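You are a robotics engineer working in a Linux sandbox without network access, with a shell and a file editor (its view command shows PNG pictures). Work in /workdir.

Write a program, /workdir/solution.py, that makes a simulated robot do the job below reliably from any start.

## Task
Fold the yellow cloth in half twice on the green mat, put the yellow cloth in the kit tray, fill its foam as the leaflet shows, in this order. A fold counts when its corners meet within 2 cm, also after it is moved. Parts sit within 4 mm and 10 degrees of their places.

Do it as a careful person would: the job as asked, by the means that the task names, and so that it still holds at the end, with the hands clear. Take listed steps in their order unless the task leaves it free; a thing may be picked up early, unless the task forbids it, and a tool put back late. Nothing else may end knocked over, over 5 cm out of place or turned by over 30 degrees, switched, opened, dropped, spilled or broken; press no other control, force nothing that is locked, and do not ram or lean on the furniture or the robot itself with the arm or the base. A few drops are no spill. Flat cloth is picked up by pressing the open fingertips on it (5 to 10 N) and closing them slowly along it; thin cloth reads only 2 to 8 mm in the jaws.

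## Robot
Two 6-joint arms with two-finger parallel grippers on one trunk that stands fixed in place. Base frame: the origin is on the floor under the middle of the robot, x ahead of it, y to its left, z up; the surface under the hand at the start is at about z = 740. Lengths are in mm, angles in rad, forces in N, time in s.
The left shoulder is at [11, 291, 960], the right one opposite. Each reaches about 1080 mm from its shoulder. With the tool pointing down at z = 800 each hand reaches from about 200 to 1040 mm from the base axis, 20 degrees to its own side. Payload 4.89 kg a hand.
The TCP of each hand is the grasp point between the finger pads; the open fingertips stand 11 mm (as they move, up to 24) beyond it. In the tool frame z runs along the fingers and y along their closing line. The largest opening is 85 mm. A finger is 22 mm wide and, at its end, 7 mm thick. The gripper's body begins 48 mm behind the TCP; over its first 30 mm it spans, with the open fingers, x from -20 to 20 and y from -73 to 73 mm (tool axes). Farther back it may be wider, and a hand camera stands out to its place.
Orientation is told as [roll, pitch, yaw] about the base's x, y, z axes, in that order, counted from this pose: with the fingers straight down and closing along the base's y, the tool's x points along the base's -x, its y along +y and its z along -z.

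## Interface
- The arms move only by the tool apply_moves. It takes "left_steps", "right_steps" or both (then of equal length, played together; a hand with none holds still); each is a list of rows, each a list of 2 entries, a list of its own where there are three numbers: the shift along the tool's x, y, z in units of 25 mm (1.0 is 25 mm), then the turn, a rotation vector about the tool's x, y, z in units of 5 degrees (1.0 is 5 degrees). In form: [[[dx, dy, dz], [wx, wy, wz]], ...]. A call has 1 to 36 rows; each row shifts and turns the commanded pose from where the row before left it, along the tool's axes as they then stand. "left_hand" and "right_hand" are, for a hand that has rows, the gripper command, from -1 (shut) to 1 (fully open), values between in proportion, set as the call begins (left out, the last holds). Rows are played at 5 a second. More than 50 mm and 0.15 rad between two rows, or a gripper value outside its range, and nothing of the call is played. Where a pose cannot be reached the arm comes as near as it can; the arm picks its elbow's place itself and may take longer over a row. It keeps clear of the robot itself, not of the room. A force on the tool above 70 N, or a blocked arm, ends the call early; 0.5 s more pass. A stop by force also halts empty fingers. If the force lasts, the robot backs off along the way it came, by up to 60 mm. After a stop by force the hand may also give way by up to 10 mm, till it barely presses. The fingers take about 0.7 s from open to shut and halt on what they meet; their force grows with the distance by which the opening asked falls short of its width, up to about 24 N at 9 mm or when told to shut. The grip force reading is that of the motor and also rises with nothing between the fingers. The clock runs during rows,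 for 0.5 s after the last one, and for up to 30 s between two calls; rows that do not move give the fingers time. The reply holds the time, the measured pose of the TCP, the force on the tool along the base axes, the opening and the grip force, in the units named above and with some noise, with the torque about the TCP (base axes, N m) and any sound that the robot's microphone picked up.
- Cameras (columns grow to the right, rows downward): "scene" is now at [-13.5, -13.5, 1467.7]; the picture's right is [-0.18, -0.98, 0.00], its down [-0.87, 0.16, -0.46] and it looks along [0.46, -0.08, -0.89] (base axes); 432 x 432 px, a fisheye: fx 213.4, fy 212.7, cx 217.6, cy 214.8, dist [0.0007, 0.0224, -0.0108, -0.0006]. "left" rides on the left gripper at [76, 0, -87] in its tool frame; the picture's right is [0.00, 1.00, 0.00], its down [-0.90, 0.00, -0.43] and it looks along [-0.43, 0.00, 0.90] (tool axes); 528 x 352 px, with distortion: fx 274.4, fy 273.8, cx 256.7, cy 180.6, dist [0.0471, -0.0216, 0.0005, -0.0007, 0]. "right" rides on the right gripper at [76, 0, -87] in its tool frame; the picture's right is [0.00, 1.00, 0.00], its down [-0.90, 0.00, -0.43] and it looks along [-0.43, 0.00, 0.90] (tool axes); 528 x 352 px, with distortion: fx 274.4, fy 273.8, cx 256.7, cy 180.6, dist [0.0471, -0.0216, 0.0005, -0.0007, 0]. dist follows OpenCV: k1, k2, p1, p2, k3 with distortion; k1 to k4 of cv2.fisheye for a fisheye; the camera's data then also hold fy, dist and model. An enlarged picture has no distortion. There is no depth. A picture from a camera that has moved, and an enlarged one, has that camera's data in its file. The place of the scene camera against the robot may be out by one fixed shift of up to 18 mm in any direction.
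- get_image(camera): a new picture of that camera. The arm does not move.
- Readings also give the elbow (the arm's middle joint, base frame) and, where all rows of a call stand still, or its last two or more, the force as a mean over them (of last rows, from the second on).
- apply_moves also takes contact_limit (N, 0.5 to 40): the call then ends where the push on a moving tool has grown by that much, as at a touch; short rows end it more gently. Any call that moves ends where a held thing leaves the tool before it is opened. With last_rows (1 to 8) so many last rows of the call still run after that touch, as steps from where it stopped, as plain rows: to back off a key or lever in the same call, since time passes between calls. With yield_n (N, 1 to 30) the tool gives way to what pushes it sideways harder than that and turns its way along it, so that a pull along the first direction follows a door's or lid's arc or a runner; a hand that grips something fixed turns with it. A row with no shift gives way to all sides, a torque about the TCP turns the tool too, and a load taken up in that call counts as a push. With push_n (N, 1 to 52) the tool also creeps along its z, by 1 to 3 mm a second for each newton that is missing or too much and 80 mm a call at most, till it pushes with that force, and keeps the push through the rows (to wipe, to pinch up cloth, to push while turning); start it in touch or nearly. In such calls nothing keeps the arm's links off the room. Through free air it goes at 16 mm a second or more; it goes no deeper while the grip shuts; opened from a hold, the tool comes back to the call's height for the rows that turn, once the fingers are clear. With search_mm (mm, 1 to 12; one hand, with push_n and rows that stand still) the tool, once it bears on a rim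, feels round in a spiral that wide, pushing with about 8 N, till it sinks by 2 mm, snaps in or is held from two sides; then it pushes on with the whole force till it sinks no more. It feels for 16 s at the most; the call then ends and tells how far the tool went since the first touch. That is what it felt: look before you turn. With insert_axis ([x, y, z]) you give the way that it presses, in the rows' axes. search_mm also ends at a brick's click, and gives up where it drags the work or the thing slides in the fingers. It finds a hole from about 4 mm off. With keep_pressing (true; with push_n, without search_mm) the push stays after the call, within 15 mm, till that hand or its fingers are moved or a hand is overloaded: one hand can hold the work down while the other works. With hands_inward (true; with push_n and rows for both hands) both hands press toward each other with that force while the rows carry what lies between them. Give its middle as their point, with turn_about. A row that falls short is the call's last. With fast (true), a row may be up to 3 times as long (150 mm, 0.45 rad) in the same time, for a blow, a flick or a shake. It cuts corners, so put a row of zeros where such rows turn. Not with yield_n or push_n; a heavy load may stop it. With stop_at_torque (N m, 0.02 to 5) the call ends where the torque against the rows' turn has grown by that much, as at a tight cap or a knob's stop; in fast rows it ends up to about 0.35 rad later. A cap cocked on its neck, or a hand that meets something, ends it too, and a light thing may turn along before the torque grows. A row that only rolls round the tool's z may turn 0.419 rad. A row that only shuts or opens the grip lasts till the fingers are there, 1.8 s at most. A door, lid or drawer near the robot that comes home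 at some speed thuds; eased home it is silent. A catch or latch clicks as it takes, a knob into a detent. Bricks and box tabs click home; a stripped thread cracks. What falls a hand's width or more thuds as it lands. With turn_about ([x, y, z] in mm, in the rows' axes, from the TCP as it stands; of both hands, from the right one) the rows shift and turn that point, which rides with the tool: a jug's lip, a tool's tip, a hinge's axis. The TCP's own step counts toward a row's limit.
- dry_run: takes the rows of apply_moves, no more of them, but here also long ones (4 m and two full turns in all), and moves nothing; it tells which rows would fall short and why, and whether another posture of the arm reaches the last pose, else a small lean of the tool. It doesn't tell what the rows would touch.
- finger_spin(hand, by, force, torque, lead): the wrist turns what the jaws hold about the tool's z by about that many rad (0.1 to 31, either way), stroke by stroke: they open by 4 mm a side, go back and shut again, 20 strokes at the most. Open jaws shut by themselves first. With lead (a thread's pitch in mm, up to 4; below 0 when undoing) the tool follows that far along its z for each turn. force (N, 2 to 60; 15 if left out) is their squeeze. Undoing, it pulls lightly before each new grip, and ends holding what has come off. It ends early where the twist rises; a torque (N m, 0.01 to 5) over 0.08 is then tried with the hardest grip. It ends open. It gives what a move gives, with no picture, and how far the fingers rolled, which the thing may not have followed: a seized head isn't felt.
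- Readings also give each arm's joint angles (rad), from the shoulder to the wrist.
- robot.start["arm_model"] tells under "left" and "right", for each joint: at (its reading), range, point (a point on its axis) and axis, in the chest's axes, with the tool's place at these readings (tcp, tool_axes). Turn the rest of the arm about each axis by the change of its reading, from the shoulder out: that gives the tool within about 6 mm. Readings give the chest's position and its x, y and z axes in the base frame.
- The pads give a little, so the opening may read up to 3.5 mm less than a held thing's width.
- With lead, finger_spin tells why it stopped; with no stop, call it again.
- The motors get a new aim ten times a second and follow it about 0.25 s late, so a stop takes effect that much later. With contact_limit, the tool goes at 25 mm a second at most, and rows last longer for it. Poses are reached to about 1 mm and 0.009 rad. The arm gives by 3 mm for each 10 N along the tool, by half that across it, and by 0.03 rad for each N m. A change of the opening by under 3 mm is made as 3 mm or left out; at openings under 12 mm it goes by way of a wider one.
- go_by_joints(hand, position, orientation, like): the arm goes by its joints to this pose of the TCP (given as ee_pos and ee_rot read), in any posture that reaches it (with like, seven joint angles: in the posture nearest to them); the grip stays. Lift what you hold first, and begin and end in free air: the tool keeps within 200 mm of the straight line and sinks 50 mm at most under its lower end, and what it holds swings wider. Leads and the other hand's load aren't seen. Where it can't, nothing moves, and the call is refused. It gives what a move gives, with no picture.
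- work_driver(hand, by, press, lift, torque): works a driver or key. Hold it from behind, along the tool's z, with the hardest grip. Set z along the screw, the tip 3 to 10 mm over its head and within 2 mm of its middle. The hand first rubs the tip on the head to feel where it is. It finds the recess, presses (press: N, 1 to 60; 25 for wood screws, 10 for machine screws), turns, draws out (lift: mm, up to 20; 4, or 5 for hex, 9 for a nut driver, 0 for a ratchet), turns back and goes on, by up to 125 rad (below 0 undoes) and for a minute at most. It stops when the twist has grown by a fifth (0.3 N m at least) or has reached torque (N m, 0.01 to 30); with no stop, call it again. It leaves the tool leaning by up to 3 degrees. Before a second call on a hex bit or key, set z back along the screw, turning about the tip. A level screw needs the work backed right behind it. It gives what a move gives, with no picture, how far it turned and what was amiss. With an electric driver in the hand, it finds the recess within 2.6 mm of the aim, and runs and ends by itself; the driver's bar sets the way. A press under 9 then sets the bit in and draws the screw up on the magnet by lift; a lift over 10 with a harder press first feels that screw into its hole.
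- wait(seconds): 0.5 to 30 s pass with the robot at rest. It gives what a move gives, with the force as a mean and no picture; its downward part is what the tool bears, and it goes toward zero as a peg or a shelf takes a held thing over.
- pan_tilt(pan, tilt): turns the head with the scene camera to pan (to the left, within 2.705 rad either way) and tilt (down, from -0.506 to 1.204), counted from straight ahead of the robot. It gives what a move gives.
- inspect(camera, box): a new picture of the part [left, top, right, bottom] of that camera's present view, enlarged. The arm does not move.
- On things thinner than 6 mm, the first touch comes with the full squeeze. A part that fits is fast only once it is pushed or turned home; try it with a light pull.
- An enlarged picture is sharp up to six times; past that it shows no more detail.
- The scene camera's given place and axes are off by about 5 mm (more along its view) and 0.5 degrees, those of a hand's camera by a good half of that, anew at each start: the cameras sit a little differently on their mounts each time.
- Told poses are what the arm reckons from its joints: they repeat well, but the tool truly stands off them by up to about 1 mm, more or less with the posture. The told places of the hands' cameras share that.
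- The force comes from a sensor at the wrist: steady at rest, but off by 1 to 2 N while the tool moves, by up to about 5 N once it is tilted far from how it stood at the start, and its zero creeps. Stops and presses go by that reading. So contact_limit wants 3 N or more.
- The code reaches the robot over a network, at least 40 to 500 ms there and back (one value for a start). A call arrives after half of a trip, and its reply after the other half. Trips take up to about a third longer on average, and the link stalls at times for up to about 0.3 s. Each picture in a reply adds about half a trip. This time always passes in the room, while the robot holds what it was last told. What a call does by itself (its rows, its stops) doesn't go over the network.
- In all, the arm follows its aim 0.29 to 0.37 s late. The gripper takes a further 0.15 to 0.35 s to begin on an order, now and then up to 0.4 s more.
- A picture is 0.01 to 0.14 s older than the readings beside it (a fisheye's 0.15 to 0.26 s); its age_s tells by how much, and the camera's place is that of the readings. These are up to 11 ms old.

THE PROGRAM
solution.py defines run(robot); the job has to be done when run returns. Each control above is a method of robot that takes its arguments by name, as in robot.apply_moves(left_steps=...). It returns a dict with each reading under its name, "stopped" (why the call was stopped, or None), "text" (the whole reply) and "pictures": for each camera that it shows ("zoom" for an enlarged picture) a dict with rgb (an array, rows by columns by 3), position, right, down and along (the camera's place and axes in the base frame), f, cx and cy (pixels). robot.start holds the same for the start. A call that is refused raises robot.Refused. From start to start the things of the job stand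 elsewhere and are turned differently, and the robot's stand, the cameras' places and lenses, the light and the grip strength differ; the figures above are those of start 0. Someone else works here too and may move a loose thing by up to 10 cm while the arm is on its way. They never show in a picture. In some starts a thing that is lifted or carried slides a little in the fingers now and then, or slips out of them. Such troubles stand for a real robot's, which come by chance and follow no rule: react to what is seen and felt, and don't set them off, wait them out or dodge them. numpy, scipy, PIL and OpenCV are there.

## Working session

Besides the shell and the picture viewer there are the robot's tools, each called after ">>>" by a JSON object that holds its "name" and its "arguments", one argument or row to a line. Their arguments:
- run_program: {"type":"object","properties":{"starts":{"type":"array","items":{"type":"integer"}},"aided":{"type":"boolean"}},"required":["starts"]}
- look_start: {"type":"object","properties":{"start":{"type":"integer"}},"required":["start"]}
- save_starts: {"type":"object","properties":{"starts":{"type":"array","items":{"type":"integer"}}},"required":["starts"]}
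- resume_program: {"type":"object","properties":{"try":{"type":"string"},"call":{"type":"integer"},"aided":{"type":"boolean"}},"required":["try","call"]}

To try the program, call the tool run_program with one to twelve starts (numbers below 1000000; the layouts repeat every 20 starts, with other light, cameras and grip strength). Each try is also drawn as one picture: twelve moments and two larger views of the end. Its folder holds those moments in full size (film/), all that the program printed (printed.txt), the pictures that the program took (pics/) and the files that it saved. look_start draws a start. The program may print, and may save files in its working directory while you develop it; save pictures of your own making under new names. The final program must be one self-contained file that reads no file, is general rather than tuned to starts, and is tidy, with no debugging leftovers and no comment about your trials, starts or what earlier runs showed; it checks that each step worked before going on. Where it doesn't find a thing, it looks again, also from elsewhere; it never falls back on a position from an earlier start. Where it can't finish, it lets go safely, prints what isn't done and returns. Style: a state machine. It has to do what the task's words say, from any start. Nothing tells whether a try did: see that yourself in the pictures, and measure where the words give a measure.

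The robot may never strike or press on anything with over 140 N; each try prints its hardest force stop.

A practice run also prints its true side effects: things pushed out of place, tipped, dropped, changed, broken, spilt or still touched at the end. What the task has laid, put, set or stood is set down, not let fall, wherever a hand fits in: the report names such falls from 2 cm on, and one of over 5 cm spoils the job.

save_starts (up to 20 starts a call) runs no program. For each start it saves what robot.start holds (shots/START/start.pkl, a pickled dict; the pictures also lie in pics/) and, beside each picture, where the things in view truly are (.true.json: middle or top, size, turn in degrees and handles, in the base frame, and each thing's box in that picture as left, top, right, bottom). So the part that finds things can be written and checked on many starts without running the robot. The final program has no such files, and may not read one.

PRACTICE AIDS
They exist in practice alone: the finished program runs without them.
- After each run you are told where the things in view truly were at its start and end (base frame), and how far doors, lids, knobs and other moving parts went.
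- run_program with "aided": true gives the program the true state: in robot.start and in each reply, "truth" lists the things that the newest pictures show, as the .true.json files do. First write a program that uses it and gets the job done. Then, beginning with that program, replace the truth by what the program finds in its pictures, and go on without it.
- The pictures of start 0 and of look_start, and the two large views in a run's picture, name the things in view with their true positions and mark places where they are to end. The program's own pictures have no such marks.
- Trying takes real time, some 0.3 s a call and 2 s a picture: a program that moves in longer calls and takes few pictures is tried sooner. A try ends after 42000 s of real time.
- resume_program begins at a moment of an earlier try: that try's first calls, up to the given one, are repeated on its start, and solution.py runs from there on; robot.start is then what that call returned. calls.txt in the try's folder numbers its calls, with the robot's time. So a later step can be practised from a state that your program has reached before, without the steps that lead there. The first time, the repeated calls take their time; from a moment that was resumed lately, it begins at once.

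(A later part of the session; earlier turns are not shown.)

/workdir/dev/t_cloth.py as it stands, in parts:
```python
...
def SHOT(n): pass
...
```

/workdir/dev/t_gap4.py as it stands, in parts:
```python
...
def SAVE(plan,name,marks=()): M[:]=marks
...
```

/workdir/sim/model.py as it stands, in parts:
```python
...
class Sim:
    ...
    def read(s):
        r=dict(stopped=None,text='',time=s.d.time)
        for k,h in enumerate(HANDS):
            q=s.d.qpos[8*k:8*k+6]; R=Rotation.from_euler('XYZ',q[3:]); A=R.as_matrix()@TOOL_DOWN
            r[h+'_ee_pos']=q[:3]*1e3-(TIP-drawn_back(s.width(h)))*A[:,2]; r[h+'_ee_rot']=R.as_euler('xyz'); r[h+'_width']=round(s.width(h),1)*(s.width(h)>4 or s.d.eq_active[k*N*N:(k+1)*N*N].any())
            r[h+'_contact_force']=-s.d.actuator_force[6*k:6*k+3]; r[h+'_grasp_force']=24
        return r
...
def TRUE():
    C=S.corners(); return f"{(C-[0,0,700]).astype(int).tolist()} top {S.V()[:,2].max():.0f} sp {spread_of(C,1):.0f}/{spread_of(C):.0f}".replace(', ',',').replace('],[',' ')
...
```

```bash
cd /workdir && cat > dev/unused.py <<'EOF'
import ast,re,sys,collections
src=open('/workdir/solution.py').read()
t=ast.parse(src)
names=collections.Counter(); attrs=collections.Counter()
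for n in ast.walk(t):
    if isinstance(n,ast.Name) and isinstance(n.ctx,ast.Load): names[n.id]+=1
    if isinstance(n,ast.Attribute) and isinstance(n.ctx,ast.Load): attrs[n.attr]+=1
def used(x): return names[x] or attrs[x]
for n in ast.walk(t):
    if isinstance(n,(ast.FunctionDef,ast.ClassDef)) and not used(n.name) and not n.name.startswith('__'): print('unused def',n.name,n.lineno)
    if isinstance(n,(ast.Import,ast.ImportFrom)):
        for a in n.names:
            if not used(a.asname or a.name): print('unused import',a.name)
    if isinstance(n,ast.Attribute) and isinstance(n.ctx,ast.Store) and not attrs[n.attr]: print('unused attr',n.attr,n.lineno)
for scope in [t]+[n for n in ast.walk(t) if isinstance(n,ast.ClassDef)]:
    for s in scope.body:
        if isinstance(s,ast.Assign):
            for x in ast.walk(s):
                if isinstance(x,ast.Name) and isinstance(x.ctx,ast.Store) and not used(x.id): print('unused const',x.id,x.lineno)
calls=collections.defaultdict(list)
for n in ast.walk(t):
    if isinstance(n,ast.Call):
        f=n.func.attr if isinstance(n.func,ast.Attribute) else getattr(n.func,'id',None)
        calls[f].append(n)
for f in ast.walk(t):
    if isinstance(f,ast.FunctionDef):
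        loads={x.id for x in ast.walk(f) if isinstance(x,ast.Name) and isinstance(x.ctx,ast.Load)}
        for x in ast.walk(f):
            if isinstance(x,ast.Name) and isinstance(x.ctx,ast.Store) and x.id not in loads and x.id!='_': print('unused local',f.name,x.id,x.lineno)
        args=[a.arg for a in f.args.args]
        for a in args:
            if a not in loads and a!='self': print('unused arg',f.name,a)
        if 'self' in args and 'self' not in loads: print('no self',f.name)
        a2=[a for a in args if a!='self']
        for i,a in enumerate(a2):
            if i>=len(a2)-len(f.args.defaults) and f.name!='__init__':
                if not any(len(c.args)>i or any(k.arg in(a,None) for k in c.keywords) or any(isinstance(x,ast.Starred) for x in c.args) for c in calls[f.name]): print('default never overridden',f.name,a)
for i,l in enumerate(src.split('\n'),1):
    if re.search(r'DEV|SAVE|SHOT|TRUE|truth|open\(|pickle|start \d|trial|earlier|TODO',l): print('leftover?',i,l.strip())
print('longest',max(map(len,src.split('\n'))))
EOF
python3 dev/unused.py; sed -n 345,540p solution.py
```

```text
unused def release 1518
unused def fill 1547
unused def check 1552
default never overridden trace turn_rate
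unused local survey score 1261
leftover? 758 if not self.lies_open(8):
leftover? 762 def lies_open(self, blunt=15):
leftover? 1523 if self.cloth.lies_open():
longest 144
                break
        self.follow(path, opening=opening)


# ----------------------------------------------------------------- cameras

def project(picture, points):
    """Pixels of base-frame points."""
    ray = np.asarray(points, float) - picture["position"]
    depth = ray @ picture["along"]
    ahead = depth > 1
    depth = np.where(ahead, depth, 1.0)
    x, y = ray @ picture["right"] / depth, ray @ picture["down"] / depth
    if picture.get("model") == "fisheye":
        radius = np.hypot(x, y) + 1e-9
        angle = np.arctan(radius)
        gain = angle * np.polyval([*picture["dist"][::-1], 1.0], angle ** 2) / radius
        x, y = x * gain, y * gain
    elif "dist" in picture:
        k1, k2, p1, p2, k3 = picture["dist"]
        r2 = np.minimum(x * x + y * y, 2.0)
        gain = np.polyval([k3, k2, k1, 1.0], r2)
        x, y = (x * gain + 2 * p1 * x * y + p2 * (r2 + 2 * x * x),
                y * gain + p1 * (r2 + 2 * y * y) + 2 * p2 * x * y)
    column = np.where(ahead, picture["cx"] + picture["f"] * x, -1e4)
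    return np.stack([column, picture["cy"] + picture.get("fy", picture["f"]) * y], -1)


def sample(picture, points):
    """The colours that a picture shows at a grid of base-frame points, and which of them it shows at all."""
    pixels = project(picture, points).astype(np.float32)
    height, width = picture["rgb"].shape[:2]
    seen = ((pixels >= 0) & (pixels <= (width - 1, height - 1))).all(-1)
    if "fingers" in picture:
        aside, below = picture["fingers"] * picture["f"]
        seen &= (np.abs(pixels[..., 0] - picture["cx"]) < aside) | (pixels[..., 1] - picture["cy"] < below)
    return cv2.remap(picture["rgb"].astype(np.float32), pixels, None, cv2.INTER_LINEAR), seen


class Plan:
    """A picture redrawn to scale on a level plane: rows run along x, columns along y."""

    def __init__(self, picture, centre, half, z, step=1.0):
        self.step = step
        self.origin = np.asarray(centre[:2], float) - half
        line = np.arange(int(2 * half / step) + 1) * step
        grid = np.broadcast_arrays(self.origin[0] + line[:, None], self.origin[1] + line[None, :], z)
        self.rgb, self.seen = sample(picture, np.stack(grid, -1))

    def points(self, cells):
        """Base-frame x, y of (column, row) cells."""
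        return self.origin + np.asarray(cells, float).reshape(-1, 2)[:, ::-1] * self.step

    def outlines(self, mask, least_area):
        """Outlines of a mask's patches, the largest first."""
        contours, _ = cv2.findContours(mask.astype(np.uint8), cv2.RETR_EXTERNAL, cv2.CHAIN_APPROX_NONE)
        outlines = sorted(map(self.points, contours), key=area, reverse=True)
        return [outline for outline in outlines if area(outline) > least_area]


def channels(rgb, blur=1.0):
    return cv2.split(cv2.GaussianBlur(rgb.astype(np.float32), (0, 0), blur) + 1)


def slopes(image):
    return [cv2.Sobel(image, cv2.CV_32F, order, 1 - order, scale=0.125) for order in (1, 0)]


def disc(diameter):
    return cv2.getStructuringElement(cv2.MORPH_ELLIPSE, (diameter, diameter))


def yellow(rgb):
    r, g, b = channels(rgb)
    return (r > 0.85 * g) & (r < 1.55 * g) & (b < 0.66 * g) & (g > 25)


def mat_green(rgb):
    r, g, b = channels(rgb, 2.0)
    return (g > 1.3 * r) & (g > 1.05 * b) & (g > 25)


def tray_dark(rgb):
    r, g, b = channels(rgb, 2.0)
    dark = (g < 0.6 * np.percentile(g, 90)) & (g > 2) & (np.maximum(g, b) < 1.45 * r)
    return cv2.morphologyEx(np.uint8(dark & ~mat_green(rgb)), cv2.MORPH_OPEN, disc(75))


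class Eyes:
    """Pictures, those of the hand cameras corrected for how each sits on its mount."""

    CAMERA = vec(76, 0, -87 - TIP)      # from the fingertips, in the tool's axes
    SIGHT = unit(vec(-0.26, 0, 0.97))   # the middle of what it sees past the fingers
    FINGERS = vec(0.33, 0.15)           # open, they hide what is farther aside and down, in focal lengths

    def __init__(self, robot, arms):
        self.robot, self.arms = robot, arms
        self.mount = {hand: np.zeros(6) for hand in HANDS}

    @staticmethod
    def view_axes(picture):
        return np.stack([picture[key] for key in ("right", "down", "along")], 1)

    def corrected(self, picture, mount):
        axes = self.view_axes(picture)
        right, down, along = (axes @ Rotation.from_rotvec(mount[3:], degrees=True).as_matrix()).T
        return dict(picture, position=picture["position"] + axes @ mount[:3], right=right, down=down, along=along)

    def picture(self, hand):
        return self.corrected(self.robot.get_image(camera=hand)["pictures"][hand], self.mount[hand])

    def aim(self, hand, point, distance, yaw=0.0, slant=0.0):
        """Aim a camera at a point from as near that slant as the hand gets, with the other hand away."""
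        for lean, toward in product(range(0, 50, 5), ((self.arms.body.base[hand] - point)[:2], heading(90))):
            axes = leaned(tool(yaw, 15 - slant), toward, lean)
            tip = point - axes @ (self.CAMERA + distance * self.SIGHT)
            tip[2] = max(tip[2], HOVER)
            if self.arms.can_stand(hand, tip, axes):
                break
        self.arms.travel({**self.arms.PARK, hand: (tip, axes)}, FULL_OPEN)
        self.arms.rest([hand], 1)

    def look(self, hand, point, distance, yaw=0.0, slant=0.0):
        self.aim(hand, point, distance, yaw, slant)
        return dict(self.picture(hand), fingers=self.FINGERS)

    def close_up(self, hand, point):
        """An enlarged picture round a point."""
        middle, half = project(self.picture(hand), point), vec(63, 42)
        reply = self.robot.inspect(camera=hand, box=np.concatenate([middle - half, middle + half]).astype(int).tolist())
        return self.corrected(reply["pictures"]["zoom"], self.mount[hand])

    def survey(self, colour, least_area, near=(700, 0)):
        """The middle of the nearest patch of a colour on the table, found with the head camera."""
        self.arms.travel(self.arms.PARK)
        for pan, tilt in ((0.0, 0.9), (0.5, 0.8), (-0.5, 0.8)):
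            self.robot.pan_tilt(pan=pan, tilt=tilt)
            plan = Plan(self.robot.get_image(camera="scene")["pictures"]["scene"], vec(700, 0), 520, MAT, 2.0)
            middles = [centroid(cv2.convexHull(np.float32(outline))) for outline in plan.outlines(colour(plan.rgb), least_area)]
            if middles:
                return min(middles, key=lambda middle: norm(middle - near))
        raise StepFailed(f"nothing {colour.__name__.replace('_', ' ')} is in sight")

    def find_mat(self, place):
        for shift in (vec(-50, 0), vec(-90, 40), vec(-10, -40)):
            plan = Plan(self.look("left", at(place + shift, MAT), 430), place, 360, MAT, 2.0)
            patches = plan.outlines(mat_green(plan.rgb), 3000)
            if patches:
                mat, size = box(np.concatenate(patches))
                if size.min() > 1.2 * CLOTH:
                    return mat
        raise StepFailed("the mat's edges are not in sight")

    def calibrate(self, hand, spot):
        """Find the mount's error that makes the mat's lines agree in pictures from several sides."""
        self.mount[hand] = np.zeros(6)
        views = []
        for yaw, pitch, height in ((-120, 0, 110), (-60, 20, 210), (0, -10, 110), (60, 10, 130)):
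            pose = at(spot, MAT + height), tool(SIDE[hand] * yaw, pitch)
            self.arms.travel({**self.arms.PARK, hand: pose}, 0, MAT + 110 if views else CLEAR)
            self.arms.rest([hand], 1)
            picture = self.picture(hand)
            plan = Plan(picture, spot, 220, MAT, 0.5)
            views.append((picture, plan.points(self.crossings(plan))))

        def on_mat(picture, points, mount):
            new = self.corrected(picture, mount)
            rays = np.insert(points, 2, MAT, 1) - picture["position"]
            rays = rays @ self.view_axes(picture) @ self.view_axes(new).T
            return (new["position"] + rays * (MAT - new["position"][2]) / rays[:, 2:])[:, :2]

        pairs = [(i, j, np.argwhere(np.linalg.norm(views[i][1][:, None] - views[j][1], axis=2) < 22))
                 for i in range(len(views)) for j in range(i)]

        def misfit(mount):
            points = [on_mat(*view, mount) for view in views]
            errors = [points[i][match[:, 0]] - points[j][match[:, 1]] for i, j, match in pairs]
            return np.concatenate([np.concatenate(errors).ravel(), mount[:3] / 15, mount[3:] / 1.5])

        fit = least_squares(misfit, least_squares(misfit, np.zeros(6), loss="soft_l1").x, loss="cauchy", f_scale=0.3)
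        if np.sum(np.abs(fit.fun) < 0.5) < 40:
            raise StepFailed(f"the {hand} camera sees too little of the mat")
        self.mount[hand] = fit.x

    @staticmethod
    def crossings(plan):
        """The cells where the mat's lines cross."""
        grey = np.log(plan.rgb.sum(2) + 10)
        lines = cv2.GaussianBlur(grey, (0, 0), 3)
        xx, xy, yy = (cv2.Sobel(lines, cv2.CV_32F, 2 - order, order) for order in range(3))
        peak = -(xx + yy) / 2 - np.hypot((xx - yy) / 2, xy)
        on_mat = cv2.erode(mat_green(plan.rgb).astype(np.uint8), np.ones((31, 31)), borderValue=0) > 0
        tops = (peak == cv2.dilate(peak, np.ones((81, 81)))) & on_mat
        cells = []
        for row, column in np.argwhere(tops & (peak > 0.4 * np.max(peak[tops], initial=0))):
            near = lines[row - 1:row + 2, column - 1:column + 2]
```

```bash
cd /workdir && sed -n 540,1010p solution.py
```

```text
            near = lines[row - 1:row + 2, column - 1:column + 2]
            slope = vec(near[1, 2] - near[1, 0], near[2, 1] - near[0, 1]) / 2
            bend = vec(near[1, 2] + near[1, 0], near[2, 1] + near[0, 1]) - 2 * near[1, 1]
            cells.append(vec(column, row) - slope / bend)
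        return cells


# ------------------------------------------------------------------- cloth

class Pair:
    """Both hands side by side on the cloth; its frame lies midway between them."""

    def __init__(self, left, right, splay=0.0, yaws=(-90.0, 90.0)):
        self.frame = Frame((left + right) / 2, bearing(left - right) - 90)
        self.half = norm(left - right) / 2
        self.splay = dict(zip(HANDS, np.broadcast_to(splay, 2)))
        self.yaws = dict(zip(HANDS, yaws))

    def space(self, half):
        """Set the hands so far from the middle, the wrists splayed where they would be too near each other."""
        self.half, self.splay = half, dict.fromkeys(HANDS, np.interp(half, (40, 90), (14, 0)))

    def poses(self, frame, height, lean=0.0):
        """The hands about a frame, at a height over the mat, the wrists leaned back."""
        poses = {}
        for hand in HANDS:
            axes = leaned(tool(frame.yaw + self.yaws[hand]), SIDE[hand] * frame.left, self.splay[hand])
            poses[hand] = at(frame.point(0, SIDE[hand] * self.half), MAT + height), leaned(axes, -frame.ahead, lean)
        return poses

    def along(self, frame, stations):
        """The path through stations (ahead of a frame, height, lean)."""
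        return [self.poses(frame.moved(ahead), height, lean) for ahead, height, lean in stations]

    def toward(self, goal, share):
        """A frame part of the way from the pair's own to another one."""
        start = self.frame
        return Frame(start.origin + share * (goal.origin - start.origin), start.yaw + share * wrap(goal.yaw - start.yaw))

    def carried(self, goal, heights, leans):
        """The path to another frame, with the heights and leans spread evenly along it."""
        return [self.poses(self.toward(goal, share), *(np.interp(share, np.linspace(0, 1, len(values)), values)
                                                       for values in (heights, leans))) for share in np.linspace(0, 1, 9)]


def to_upper_finger(axes):
    return axes[:, 1] * np.sign(axes[2, 1])


def edge_point(outline, frame, left=0.0):
    """Where the outline ends straight ahead of a frame, so far to the left."""
    local = frame.local(outline)
    near = local[np.abs(local[:, 1] - left) < 6]
    if not len(near):
        raise StepFailed("the cloth has an odd shape")
    return frame.point(near[:, 0].max(), left)


def along_edges(outline, corner, distance):
    """The points of the outline so far from a corner, to either side."""
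    start = np.roll(outline, -np.argmin(np.linalg.norm(outline - corner, axis=1)), 0)
    return np.array([side[np.argmax(np.linalg.norm(side - corner, axis=1) > distance)] for side in (start, start[::-1])])


def bluntness(outline, outward):
    """How far the outline's corner falls short of where its two edges would meet."""
    near, far = (along_edges(outline, extreme(outline, heading(outward)), distance) for distance in (45, 110))
    share = np.linalg.lstsq((far - near).T, near[1] - near[0], rcond=None)[0][0]
    return np.linalg.norm(outline - near[0] - share * (far[0] - near[0]), axis=1).min()


def top_layer_gap(plan, yaw):
    """From the outermost corner in a close view to the top layer: the largest yellow patch that no edge crosses."""
    cloth = yellow(plan.rgb) & plan.seen
    outlines = plan.outlines(cloth, 400)
    if outlines:
        grey = np.log(plan.rgb[..., :2].sum(2) + 20)
        any_edge = np.hypot(*slopes(cv2.GaussianBlur(grey, (0, 0), 2)))
        side_edge = np.abs(slopes(cv2.GaussianBlur(grey, (0, 0), 1.5, sigmaY=6))[0])
        smooth = cloth & (any_edge < 3.5 * np.median(any_edge[cloth])) & (side_edge < 5 * np.median(side_edge[cloth]))
        tops = plan.outlines(cv2.morphologyEx(np.uint8(smooth), cv2.MORPH_OPEN, disc(31)), 200)
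        if tops:
            corner = Frame(extreme(outlines[0], heading(yaw + 60)), yaw)
            return np.linalg.norm(corner.local(tops[0]) * (1.2, 1), axis=1).min() - 1.5
    return np.inf


class Cloth:
    """Opening, folding and stowing the cloth."""

    MET = 18.0          # the widest gap between the corners that will do
    FLAP = 48.0         # a pleat this far from the hem falls open again by its weight
    INSET = 13.0        # of a pinch from the side
    FREE_END = 55.0     # of the first fold beyond the right hand, for the left to take
    CORNER, NEAR_HINGE = 135.0, 26.0    # where the hands hold the first fold, from the second
    PAGE_TURN = ((6, -89, 46, 35, 3, 18), (24, -71, 70, 28, 9, 32), (55, -38, 80, 25, 15, 55), (71, -2, 75, 23, 15, 78),
                 (68, 33, 65, 25, 8, 106), (50, 57, 50, 32, 2, 140), (25, 72, 34, 42, 0, 170), (6, 82, 22, 45, 0, 180))
    SWING = (1, 0, -2, 2, 0, -2, 2, 0, -2, 1, 0, 0, 0, 0, 0)
    LAYING = ((230, 137, 30), (180, 128, 30), (140, 118, 30), (100, 106, 30), (75, 92, 30),
              (45, 60, 30), (27, 28, 33), (16, 14, 35), (0, 12, 35))

    def __init__(self, arms, eyes, mat):
        self.arms, self.eyes, self.mat = arms, eyes, mat
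        self.home = Frame((min(mat.origin[0] - 65, 675), max(mat.origin[1] - 75, 20)), mat.yaw)
        self.hang = {1: self.home.moved(-105), -1: self.home.moved(810 - self.home.origin[0])}   # by the way it is laid
        self.fold = Frame((mat.origin[0] - 145, min(mat.origin[1] - 30, 110)), mat.yaw)
        self.on_mat = mat, 215
        self.place = mat.origin
        self.outline = None
        self.trail = mat.ahead      # the side that trailed when it was last laid, and so lies open

    @property
    def hand(self):
        """The hand on the cloth's side."""
        return "left" if self.place[1] > -110 else "right"

    def look(self, distance=420.0, thickness=2.0):
        for _ in range(4):
            picture = self.eyes.look(self.hand, at(self.place, MAT), distance)
            plan = Plan(picture, self.place, 260, MAT + thickness)
            outlines = plan.outlines(yellow(plan.rgb), 5000)
            if not outlines:
                self.place = self.eyes.survey(yellow, 5000)
                continue
            aim, self.place, self.outline = self.place, centroid(outlines[0]), outlines[0]
            if norm(self.place - aim) < 45:
                return
        raise StepFailed("the cloth is not in full view")

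    def check_hold(self, hands=HANDS):
        if not all(self.arms.EMPTY < self.arms.width(hand) < 14 for hand in hands):
            raise StepFailed("the cloth is not in the fingers")

    def press(self, poses, opening, force):
        """Set the open fingertips on the cloth; tells the force readings that go with that press."""
        self.arms.travel({hand: (tip + 30 * UP, axes) for hand, (tip, axes) in poses.items()}, opening, MAT + 110)
        self.arms.rest(poses, 2)
        wanted = {hand: self.arms.force(hand)[2] + force for hand in poses}
        self.arms.follow([{hand: (tip - drawn_back(opening) * UP, axes) for hand, (tip, axes) in poses.items()}], speed=100)
        if not any(self.arms.bear(wanted, opening, opening) < max(1, 0.3 * count) for count in range(14)):
            raise StepFailed("the fingertips do not rest on the cloth")
        return wanted

    def tighten(self, hands):
        """Jaws that have halted on loose cloth squeeze fully only on a new order."""
        slack = [hand for hand in hands if self.arms.squeeze(hand) < 15]
        if slack:
            self.arms.rest(slack, 1, 3.1)
            self.arms.rest(slack, 1, 0)

    def shut(self, hands):
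        self.arms.rest(hands, 1, 0)
        self.tighten(hands)

    def pinch(self, poses, openings, force=3.5):
        """Pinch up the top layer, closing the pressed fingertips step by step; a hand that misses tries the next opening."""
        for opening in openings:
            wanted = self.press(poses, opening, force)
            steps = [*np.linspace(opening, 14, round((opening - 14) / 9) + 1), 0]
            for before, after in zip(steps, steps[1:]):
                self.arms.bear(wanted, before, after)
            self.arms.nudge(dict.fromkeys(poses, 1.5 * UP))
            self.tighten(poses)
            poses = {hand: pose for hand, pose in poses.items() if self.arms.width(hand) < self.arms.EMPTY}
            if not poses:
                return
        raise StepFailed("the fingers did not catch the cloth")

    def let_go(self, hands=HANDS):
        """Open the jaws at once, so that the pleat in them springs out, and leave upward."""
        self.arms.rest(hands, 5, 70)
        self.arms.follow([{hand: self.arms.body.raised(hand, *self.arms.poses()[hand], MAT + 70) for hand in hands}], speed=120)

    def set_down(self):
        """Lay whatever the fingers still hold aloft on the mat, trailing, and let it go."""
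        hands = [hand for hand in HANDS if self.arms.EMPTY < self.arms.width(hand) < 14 and self.arms.tip(hand)[2] > MAT + 30]
        if hands:
            for hand in set(HANDS) - set(hands):
                self.arms.shift([hand], vec(0, 40 * SIDE[hand], 20))
                self.arms.travel({hand: self.arms.PARK[hand]})
            middle = np.mean([self.arms.tip(hand) for hand in hands], 0)
            onward = 1 if middle[0] < self.home.origin[0] else -1
            points = at(self.home.origin, max(middle[2], MAT + 60)), at(self.home.point(130 * onward, 0), MAT + 15)
            self.arms.follow([{hand: (self.arms.tip(hand) + point - middle, self.arms.axes(hand)) for hand in hands}
                              for point in points], speed=120)
            self.place, self.trail = self.home.origin, -onward * self.home.ahead
        self.let_go()

    def corners(self, outward, fan=45.0):
        return [extreme(self.outline, heading(outward + turn)) for turn in (fan, -fan)]

    def draw_near(self):
        """Drag the cloth toward the robot, till both hands reach its far end."""
        way = unit(vec(200, 0) - self.place)
        ends = list(zip(HANDS, self.corners(0)))
        pull = next((pull for pull in range(0, 250, 10)
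                     if all(self.arms.body.reaches(hand, at(end + pull * way, MAT + 130), tool()) for hand, end in ends)), 250) + 40
        self.drag({"left": self.place}, way, pull, 50)
        self.trail = -way

    def drag(self, spots, way, distance, opening=30):
        """Draw the cloth along under pressed fingertips; what is tucked under on the trailing side rolls out."""
        self.press({hand: (at(spot, MAT + 3), tool(wrap(bearing(way), 180))) for hand, spot in spots.items()}, opening, 6)
        self.arms.shift(spots, at(distance * way, 0), speed=70, push_n=7)
        self.arms.nudge(dict.fromkeys(spots, 30 * UP), opening + 4)
        self.place = self.place + distance * way

    def smooth(self):
        """Drag the laid cloth by its near edge, and then by its left edge unless it is flat already."""
        self.look()
        out, size = box(self.outline, 180)
        if self.trail @ out.ahead < 0 or size[1] < 0.85 * CLOTH or area(self.outline) < 0.6 * CLOTH ** 2:
            return
        right, left = self.corners(out.yaw)
        corner = Frame(left, out.yaw)
        self.drag({hand: edge_point(self.outline, corner, run) - 28 * out.ahead
                   for hand, run in zip(HANDS, (42, max(corner.local(right)[1] - 45, 205)))}, out.ahead, 135)
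        self.look()
        if not self.lies_open(8):
            out = box(self.outline, 90)[0]
            self.drag({"left": edge_point(self.outline, out, -10) - 24 * out.ahead}, out.ahead, 120, 78)

    def lies_open(self, blunt=15):
        frame, size = box(self.outline)
        diagonals = sum(np.ptp(self.outline @ heading(frame.yaw + turn)) for turn in (45, -45))
        if area(self.outline) < 0.93 * CLOTH ** 2 or any(abs(size - CLOTH) > 14) or diagonals < 2.66 * CLOTH:
            return False
        return all(bluntness(self.outline, frame.yaw + turn) < blunt for turn in (45, 135, 225, 315))

    def lift_plans(self, corners):
        """Ways to take two corners and hang the cloth over the mat: (grips, pair, direction to lay it, path)."""
        for ends, yaws in product(sorted((corners, corners[::-1]), key=lambda ends: -ends[0][1]),
                                  ((-90, 90), (90, 90), (-90, -90))):
            inward = unit(self.place - (ends[0] + ends[1]) / 2)
            sides = [unit(extreme(along_edges(self.outline, corner, 60), inward) - corner) for corner in ends]
            spots = [corner + self.FLAP * side + self.INSET * left_of(side) * np.sign(left_of(side) @ (self.place - corner))
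                     for corner, side in zip(ends, sides)]
            pair = Pair(*spots, yaws=yaws)
            pair.space(pair.half)
            onward = -np.sign(pair.frame.ahead @ inward)
            grips = {hand: (at(spot, MAT + 4), leaned(tool(bearing(-onward * side) + pair.yaws[hand]),
                                                      SIDE[hand] * pair.frame.left, pair.splay[hand]))
                     for hand, spot, side in zip(HANDS, spots, sides)}
            start = {hand: (tip + 60 * UP, axes) for hand, (tip, axes) in grips.items()}
            pair.frame = pair.frame.moved(-40 * onward)
            path = pair.carried(self.hang[onward], (120, 215, 275, 290), (0, 0 if onward > 0 else 22))
            if self.arms.body.gap(start) > 2 * self.arms.LEAST_GAP and self.arms.can_follow(path, start, 10):
                yield grips, pair, onward, path

    def shake_out(self):
        """Lift the cloth by the ends of the edge that trailed, let it hang taut and lay it down trailing."""
        for _ in range(3):
            plan = next(self.lift_plans(self.corners(box(self.outline, bearing(self.trail))[0].yaw, 50)), None)
            if plan:
                break
            self.draw_near()
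            self.look()
        else:
            raise StepFailed("the hands do not both reach the cloth")
        grips, pair, onward, path = plan
        self.pinch(grips, (50, 56, 62))
        self.arms.follow(path)
        hang, lean = self.hang[onward], 0 if onward > 0 else 22
        pair.space(145)
        self.arms.follow([pair.poses(hang, 290, lean)], speed=20, contact_limit=3)
        pair.space(norm(self.arms.tip("left") - self.arms.tip("right")) / 2 - 1)
        self.arms.follow([pair.poses(hang.moved(onward * run), height, lean if height > 180 else 10) for run, height in
                          ((-15, 255), (30, 212), (160, 75), (240, 28), (320, 10))], speed=150)
        self.arms.rest(HANDS, 4, 26)
        self.arms.follow([pair.poses(hang.moved(onward * run), height, 10) for run, height in ((365, 16), (365, 60))], speed=90)
        self.place, self.trail = hang.point(onward * 215, 0), -onward * hang.ahead

    def hang_and_lay(self, pair, goal):
        """Let the held cloth hang and swing, so that its layers line up, and lay it down trailing."""
        self.arms.nudge(dict.fromkeys(HANDS, at(20 * pair.frame.ahead, 0)), shares=self.SWING)
        self.arms.follow(pair.carried(goal.moved(235), (175, 147), (10, 30)), speed=150)
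        self.arms.rest(HANDS, 2)
        self.check_hold()
        self.arms.follow(pair.along(goal, self.LAYING), speed=90)
        self.place, self.trail = goal.point(60, 0), goal.ahead

    def fold_once(self):
        """Lift the middle line till both halves hang together and lay them down; both hands keep their hold."""
        frame = box(self.outline)[0]
        middle = Pair(*((edge_point(self.outline, frame, left) + edge_point(self.outline, frame.moved(0, 0, 180), -left)) / 2
                        for left in (90, -90))).frame
        sides, insets = (middle.moved(0, 0, 90), middle.moved(0, 0, -90)), (self.INSET, self.FREE_END)
        pair = Pair(*(edge_point(self.outline, side) - inset * side.ahead for side, inset in zip(sides, insets)), yaws=(-90, -90))
        self.pinch(pair.poses(pair.frame, 2), (39, 42, 45), 5)
        self.arms.follow([pair.poses(pair.frame, 20), pair.poses(pair.frame, 175, 10)], speed=110)
        self.hang_and_lay(pair, self.fold.moved(0, (insets[1] - insets[0]) / 2))

    def on_fold(self, hand, ahead, left, height, lean=45.0, aside=0.0, turn=0.0):
        """A hand's pose about the middle of the first fold, with its wrist leaned back and aside to the left."""
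        axes = leaned(tool(self.fold.yaw - 90 + turn), self.fold.left, aside)
        return {hand: (at(self.fold.point(ahead, left), MAT + height), leaned(axes, -self.fold.ahead, lean))}

    def gape(self, hands, opening, next_opening):
        """Open or close leaned jaws so that the lower finger stays in its place."""
        openings = np.linspace(opening, next_opening, int(abs(next_opening - opening) / 18) + 2)
        for before, after in zip(openings, openings[1:]):
            self.arms.nudge({hand: (after - before) / 2 * to_upper_finger(self.arms.axes(hand))
                             + (drawn_back(after) - drawn_back(before)) * self.arms.axes(hand)[:, 2] for hand in hands}, after)

    def fold_twice(self):
        """The right hand turns its half over like a page and hands its end to the left, which presses both ends together."""
        self.gape(["left"], 3, 14)
        self.arms.follow([self.on_fold("left", 3, self.CORNER, 12, aside=34)], speed=60)
        self.gape(["left"], 14, 66)
        self.arms.follow([self.on_fold("right", *station) for station in self.PAGE_TURN], speed=110)
        self.arms.follow([self.on_fold("right", 5, 104, 18, turn=180)], speed=60)
        self.check_hold(["right"])
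        self.gape(["left"], 66, 14)
        self.shut(["left"])
        self.check_hold()

    def square_up(self):
        """The right hand runs along its edge to the second fold, and both lay the cloth down anew."""
        self.arms.rest(["right"], 1, 14)
        self.arms.follow([self.on_fold("right", 3, left, 14, turn=180) for left in (85, self.NEAR_HINGE)], speed=50)
        self.shut(["right"])
        self.regrip(self.on_fold("left", 3, self.CORNER, 11, aside=12))
        pair = Pair(self.fold.point(0, self.CORNER), self.fold.point(0, self.NEAR_HINGE), (12, 0))
        goal, pair.frame = pair.frame, pair.frame.moved(110)
        self.arms.follow(pair.along(goal, ((10, 40, 40), (50, 110, 30), (110, 175, 10))), speed=110)
        self.hang_and_lay(pair, goal)

    def regrip(self, poses):
        self.arms.rest(poses, 1, 12)
        self.arms.follow([poses], speed=50)
        self.shut(poses)
        self.check_hold(poses)

    def leave(self):
        """Let the folded cloth go, with its held corner bent up a little, so that a finger gets under it again."""
        self.arms.rest(["right"], 1, 14)
        self.arms.follow([self.on_fold("right", *station, 35, turn=180) for station in ((-2, 38, 14), (-25, 38, 45), (-40, -40, 70))], speed=60)
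        self.regrip(self.on_fold("left", -5, self.CORNER, 11, 35))
        self.arms.follow([self.on_fold("left", 2, self.CORNER, 8, 0), self.on_fold("left", 6, self.CORNER, 7, -20)], speed=60)
        self.arms.rest(["left"], 1, 16)
        self.arms.shift(["left"], 30 * UP, speed=60)

    def check_folded(self, within):
        """See that the cloth makes a square of half its side, inside a (frame, half size)."""
        self.look(300, 4)
        size = box(self.outline)[1]
        if any(abs(size - CLOTH / 2 - 5) > 16) or area(self.outline) < 0.88 * size.prod():
            raise StepFailed("the cloth does not lie folded")
        if np.abs(within[0].local(self.outline)).max() > within[1]:
            raise StepFailed("the cloth is not in its place")

    def open_corner(self):
        """The frame at the folded cloth's corner where its own four corners meet."""
        yaw = box(self.outline, bearing(self.trail))[0].yaw
        return Frame(self.corners(yaw, 55)[0], yaw)

    def corner_gap(self, within):
        self.check_folded(within)
        corner = self.open_corner()
        middle = at(corner.point(-22, -24), MAT + 3)
        self.eyes.aim(self.hand, middle, 230, corner.yaw - 80, 30)
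        gap = top_layer_gap(Plan(self.eyes.close_up(self.hand, middle), middle, 42, middle[2], 0.2), corner.yaw)
        return gap

    def draw_top(self, gap):
        """Draw the top layer with one fingertip toward the other, a stop beside the cloth, too near for the rest to arch."""
        side, opening = self.open_corner().moved(-45, 0, 90), np.clip(gap + 12, 32, 48)
        axes = leaned(tool(side.yaw - 90), side.ahead, np.degrees(2.5 / (opening - 8)))
        stop = at(edge_point(self.outline, side) + 3 * side.ahead, MAT + 2.2)
        tip = stop + opening / 2 * to_upper_finger(axes) + drawn_back(opening) * axes[:, 2]
        self.arms.travel({self.hand: (tip + 35 * UP, axes)}, opening, MAT + 60)
        self.arms.follow([{self.hand: (tip, axes)}], speed=25, contact_limit=4)
        self.arms.rest([self.hand], 1, opening - 8)
        self.gape([self.hand], opening - 8, 16)
        self.arms.nudge({self.hand: 35 * UP})

    def even_out(self, within):
        """Bring the corners of the folded cloth together, and see that they meet."""
        gap = self.corner_gap(within)
        for enough in (11, 14, self.MET):
            self.draw_top(gap)
            gap = self.corner_gap(within)
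            if gap < enough:
                return
        raise StepFailed("the cloth's corners do not meet")

    def scoop(self):
        """Turn the first fold up with a fingertip of each hand, go down behind it and shut the jaws."""
        def lower_finger_at(ahead, height, lean=8.0):
            return {hand: (tip + opening / 2 * to_upper_finger(axes) + drawn_back(opening) * axes[:, 2] + error[hand] * UP, axes)
                    for hand, (tip, axes) in pair.poses(pair.frame.moved(ahead), height, lean).items()}

        frame = box(self.outline, bearing(-self.trail))[0]
        right, left = (frame.local(corner)[1] for corner in self.corners(frame.yaw, 60))
        pair = Pair(edge_point(self.outline, frame, left + 17), edge_point(self.outline, frame, right - 26), (0, 10))
        opening, error = 66, dict.fromkeys(HANDS, 0)
        self.press(lower_finger_at(-7, 2 + drawn_back(opening)), opening, 2.5)
        error = {hand: max(self.arms.tip(hand)[2] - tip[2], -1) for hand, (tip, _) in lower_finger_at(-7, 1).items()}
        for stations in ([(-7, 2.5)], [(4, 2)], [(7, 9), (12.5, 14)], [(12.5, 2.5)], [(12, 4.5, 28)]):
            self.arms.follow([lower_finger_at(*station) for station in stations], speed=25)
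        self.gape(HANDS, opening, 14)
        self.shut(HANDS)
        return pair

    def holds_all_layers(self, pair):
        """Whether both hands hold the cloth and none of it has stayed on the mat under the left one."""
        behind = [[at(pair.frame.point(ahead, pair.half - right), MAT) for ahead in range(4, 24)] for right in range(-10, 40)]
        rgb, seen = sample(self.eyes.picture("left"), behind)
        return (yellow(rgb) & seen).mean() < 0.1 and min(map(self.arms.width, HANDS)) > self.arms.EMPTY

    def lift_folded(self):
        """Take the folded cloth by its first fold. A top half that comes alone is put back so that the other one shows."""
        self.check_folded(self.on_mat)
        for _ in range(4):
            pair = self.scoop()
            with suppress(HoldLost):
                self.arms.follow([pair.poses(pair.frame.moved(32), 45, 30)], speed=80)
            if self.holds_all_layers(pair):
                return pair
            self.arms.follow([pair.poses(pair.frame.moved(17), 9, 28)], speed=60)
            self.arms.rest(HANDS, 1, 18)
            self.arms.follow(pair.along(pair.frame, ((-5, 14, 28), (-15, 50, 28))), speed=60)
            self.even_out(self.on_mat)
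        raise StepFailed("the fingers do not get under the folded cloth")

    def stow(self, bay):
        """Draw the folded cloth over the foam into the tray."""
        pair = self.lift_folded()
        pair.frame = pair.frame.moved(80)
        self.arms.follow(pair.carried(bay.moved(170), (175, 200, 200, 185), (20, 45)), speed=120)
        self.arms.rest(HANDS, 2)
        self.check_hold()
        self.arms.follow(pair.along(bay, ((170, 170, 45), (130, 160, 42), (95, 143, 38), (60, 112, 35), (-5, 52, 25),
                                          (-40, 25, 12), (-53, 11, 4), (-65, 10, 0))), speed=70)
        self.arms.rest(HANDS, 1, 18)
        self.arms.shift(HANDS, 50 * UP, speed=60)
        self.place, self.trail = bay.origin, bay.ahead

    def fetch(self):
        """Bring the cloth back to the mat if it is at the tray, taking it lightly by its middle."""
        self.look()
        if self.mat.local(self.place)[1] > -230:
            return
        for height in (6, 3.5, 2):
            tip = at(self.place, MAT + height - drawn_back(60))
            self.arms.travel({self.hand: (tip + 50 * UP, tool())}, 60)
            self.arms.follow([{self.hand: (tip, tool())}], speed=25, contact_limit=4)
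            for before, after in ((60, 45), (45, 30), (30, 14), (14, 0)):
                self.arms.nudge({self.hand: (drawn_back(before) - drawn_back(after)) * UP}, after)
            self.tighten([self.hand])
            if self.arms.width(self.hand) > self.arms.EMPTY:
                self.arms.follow([{self.hand: self.arms.body.raised(self.hand, at(spot, 0), tool(), MAT + 270)}
                                  for spot in (self.place, self.hang[1].origin)], speed=150)
                self.set_down()
                return self.look()
            self.look()
        raise StepFailed("the fingers did not catch the cloth")


# ---------------------------------------------------------- rigid things

Place = namedtuple("Place", "centre axes")


def turned(*degrees):
    return Rotation.from_rotvec(degrees, degrees=True).as_matrix()


def prism(size, *levels):
    """The corners of an upright bar at some levels; equal sides make it round."""
    if size[0] == size[1]:
```

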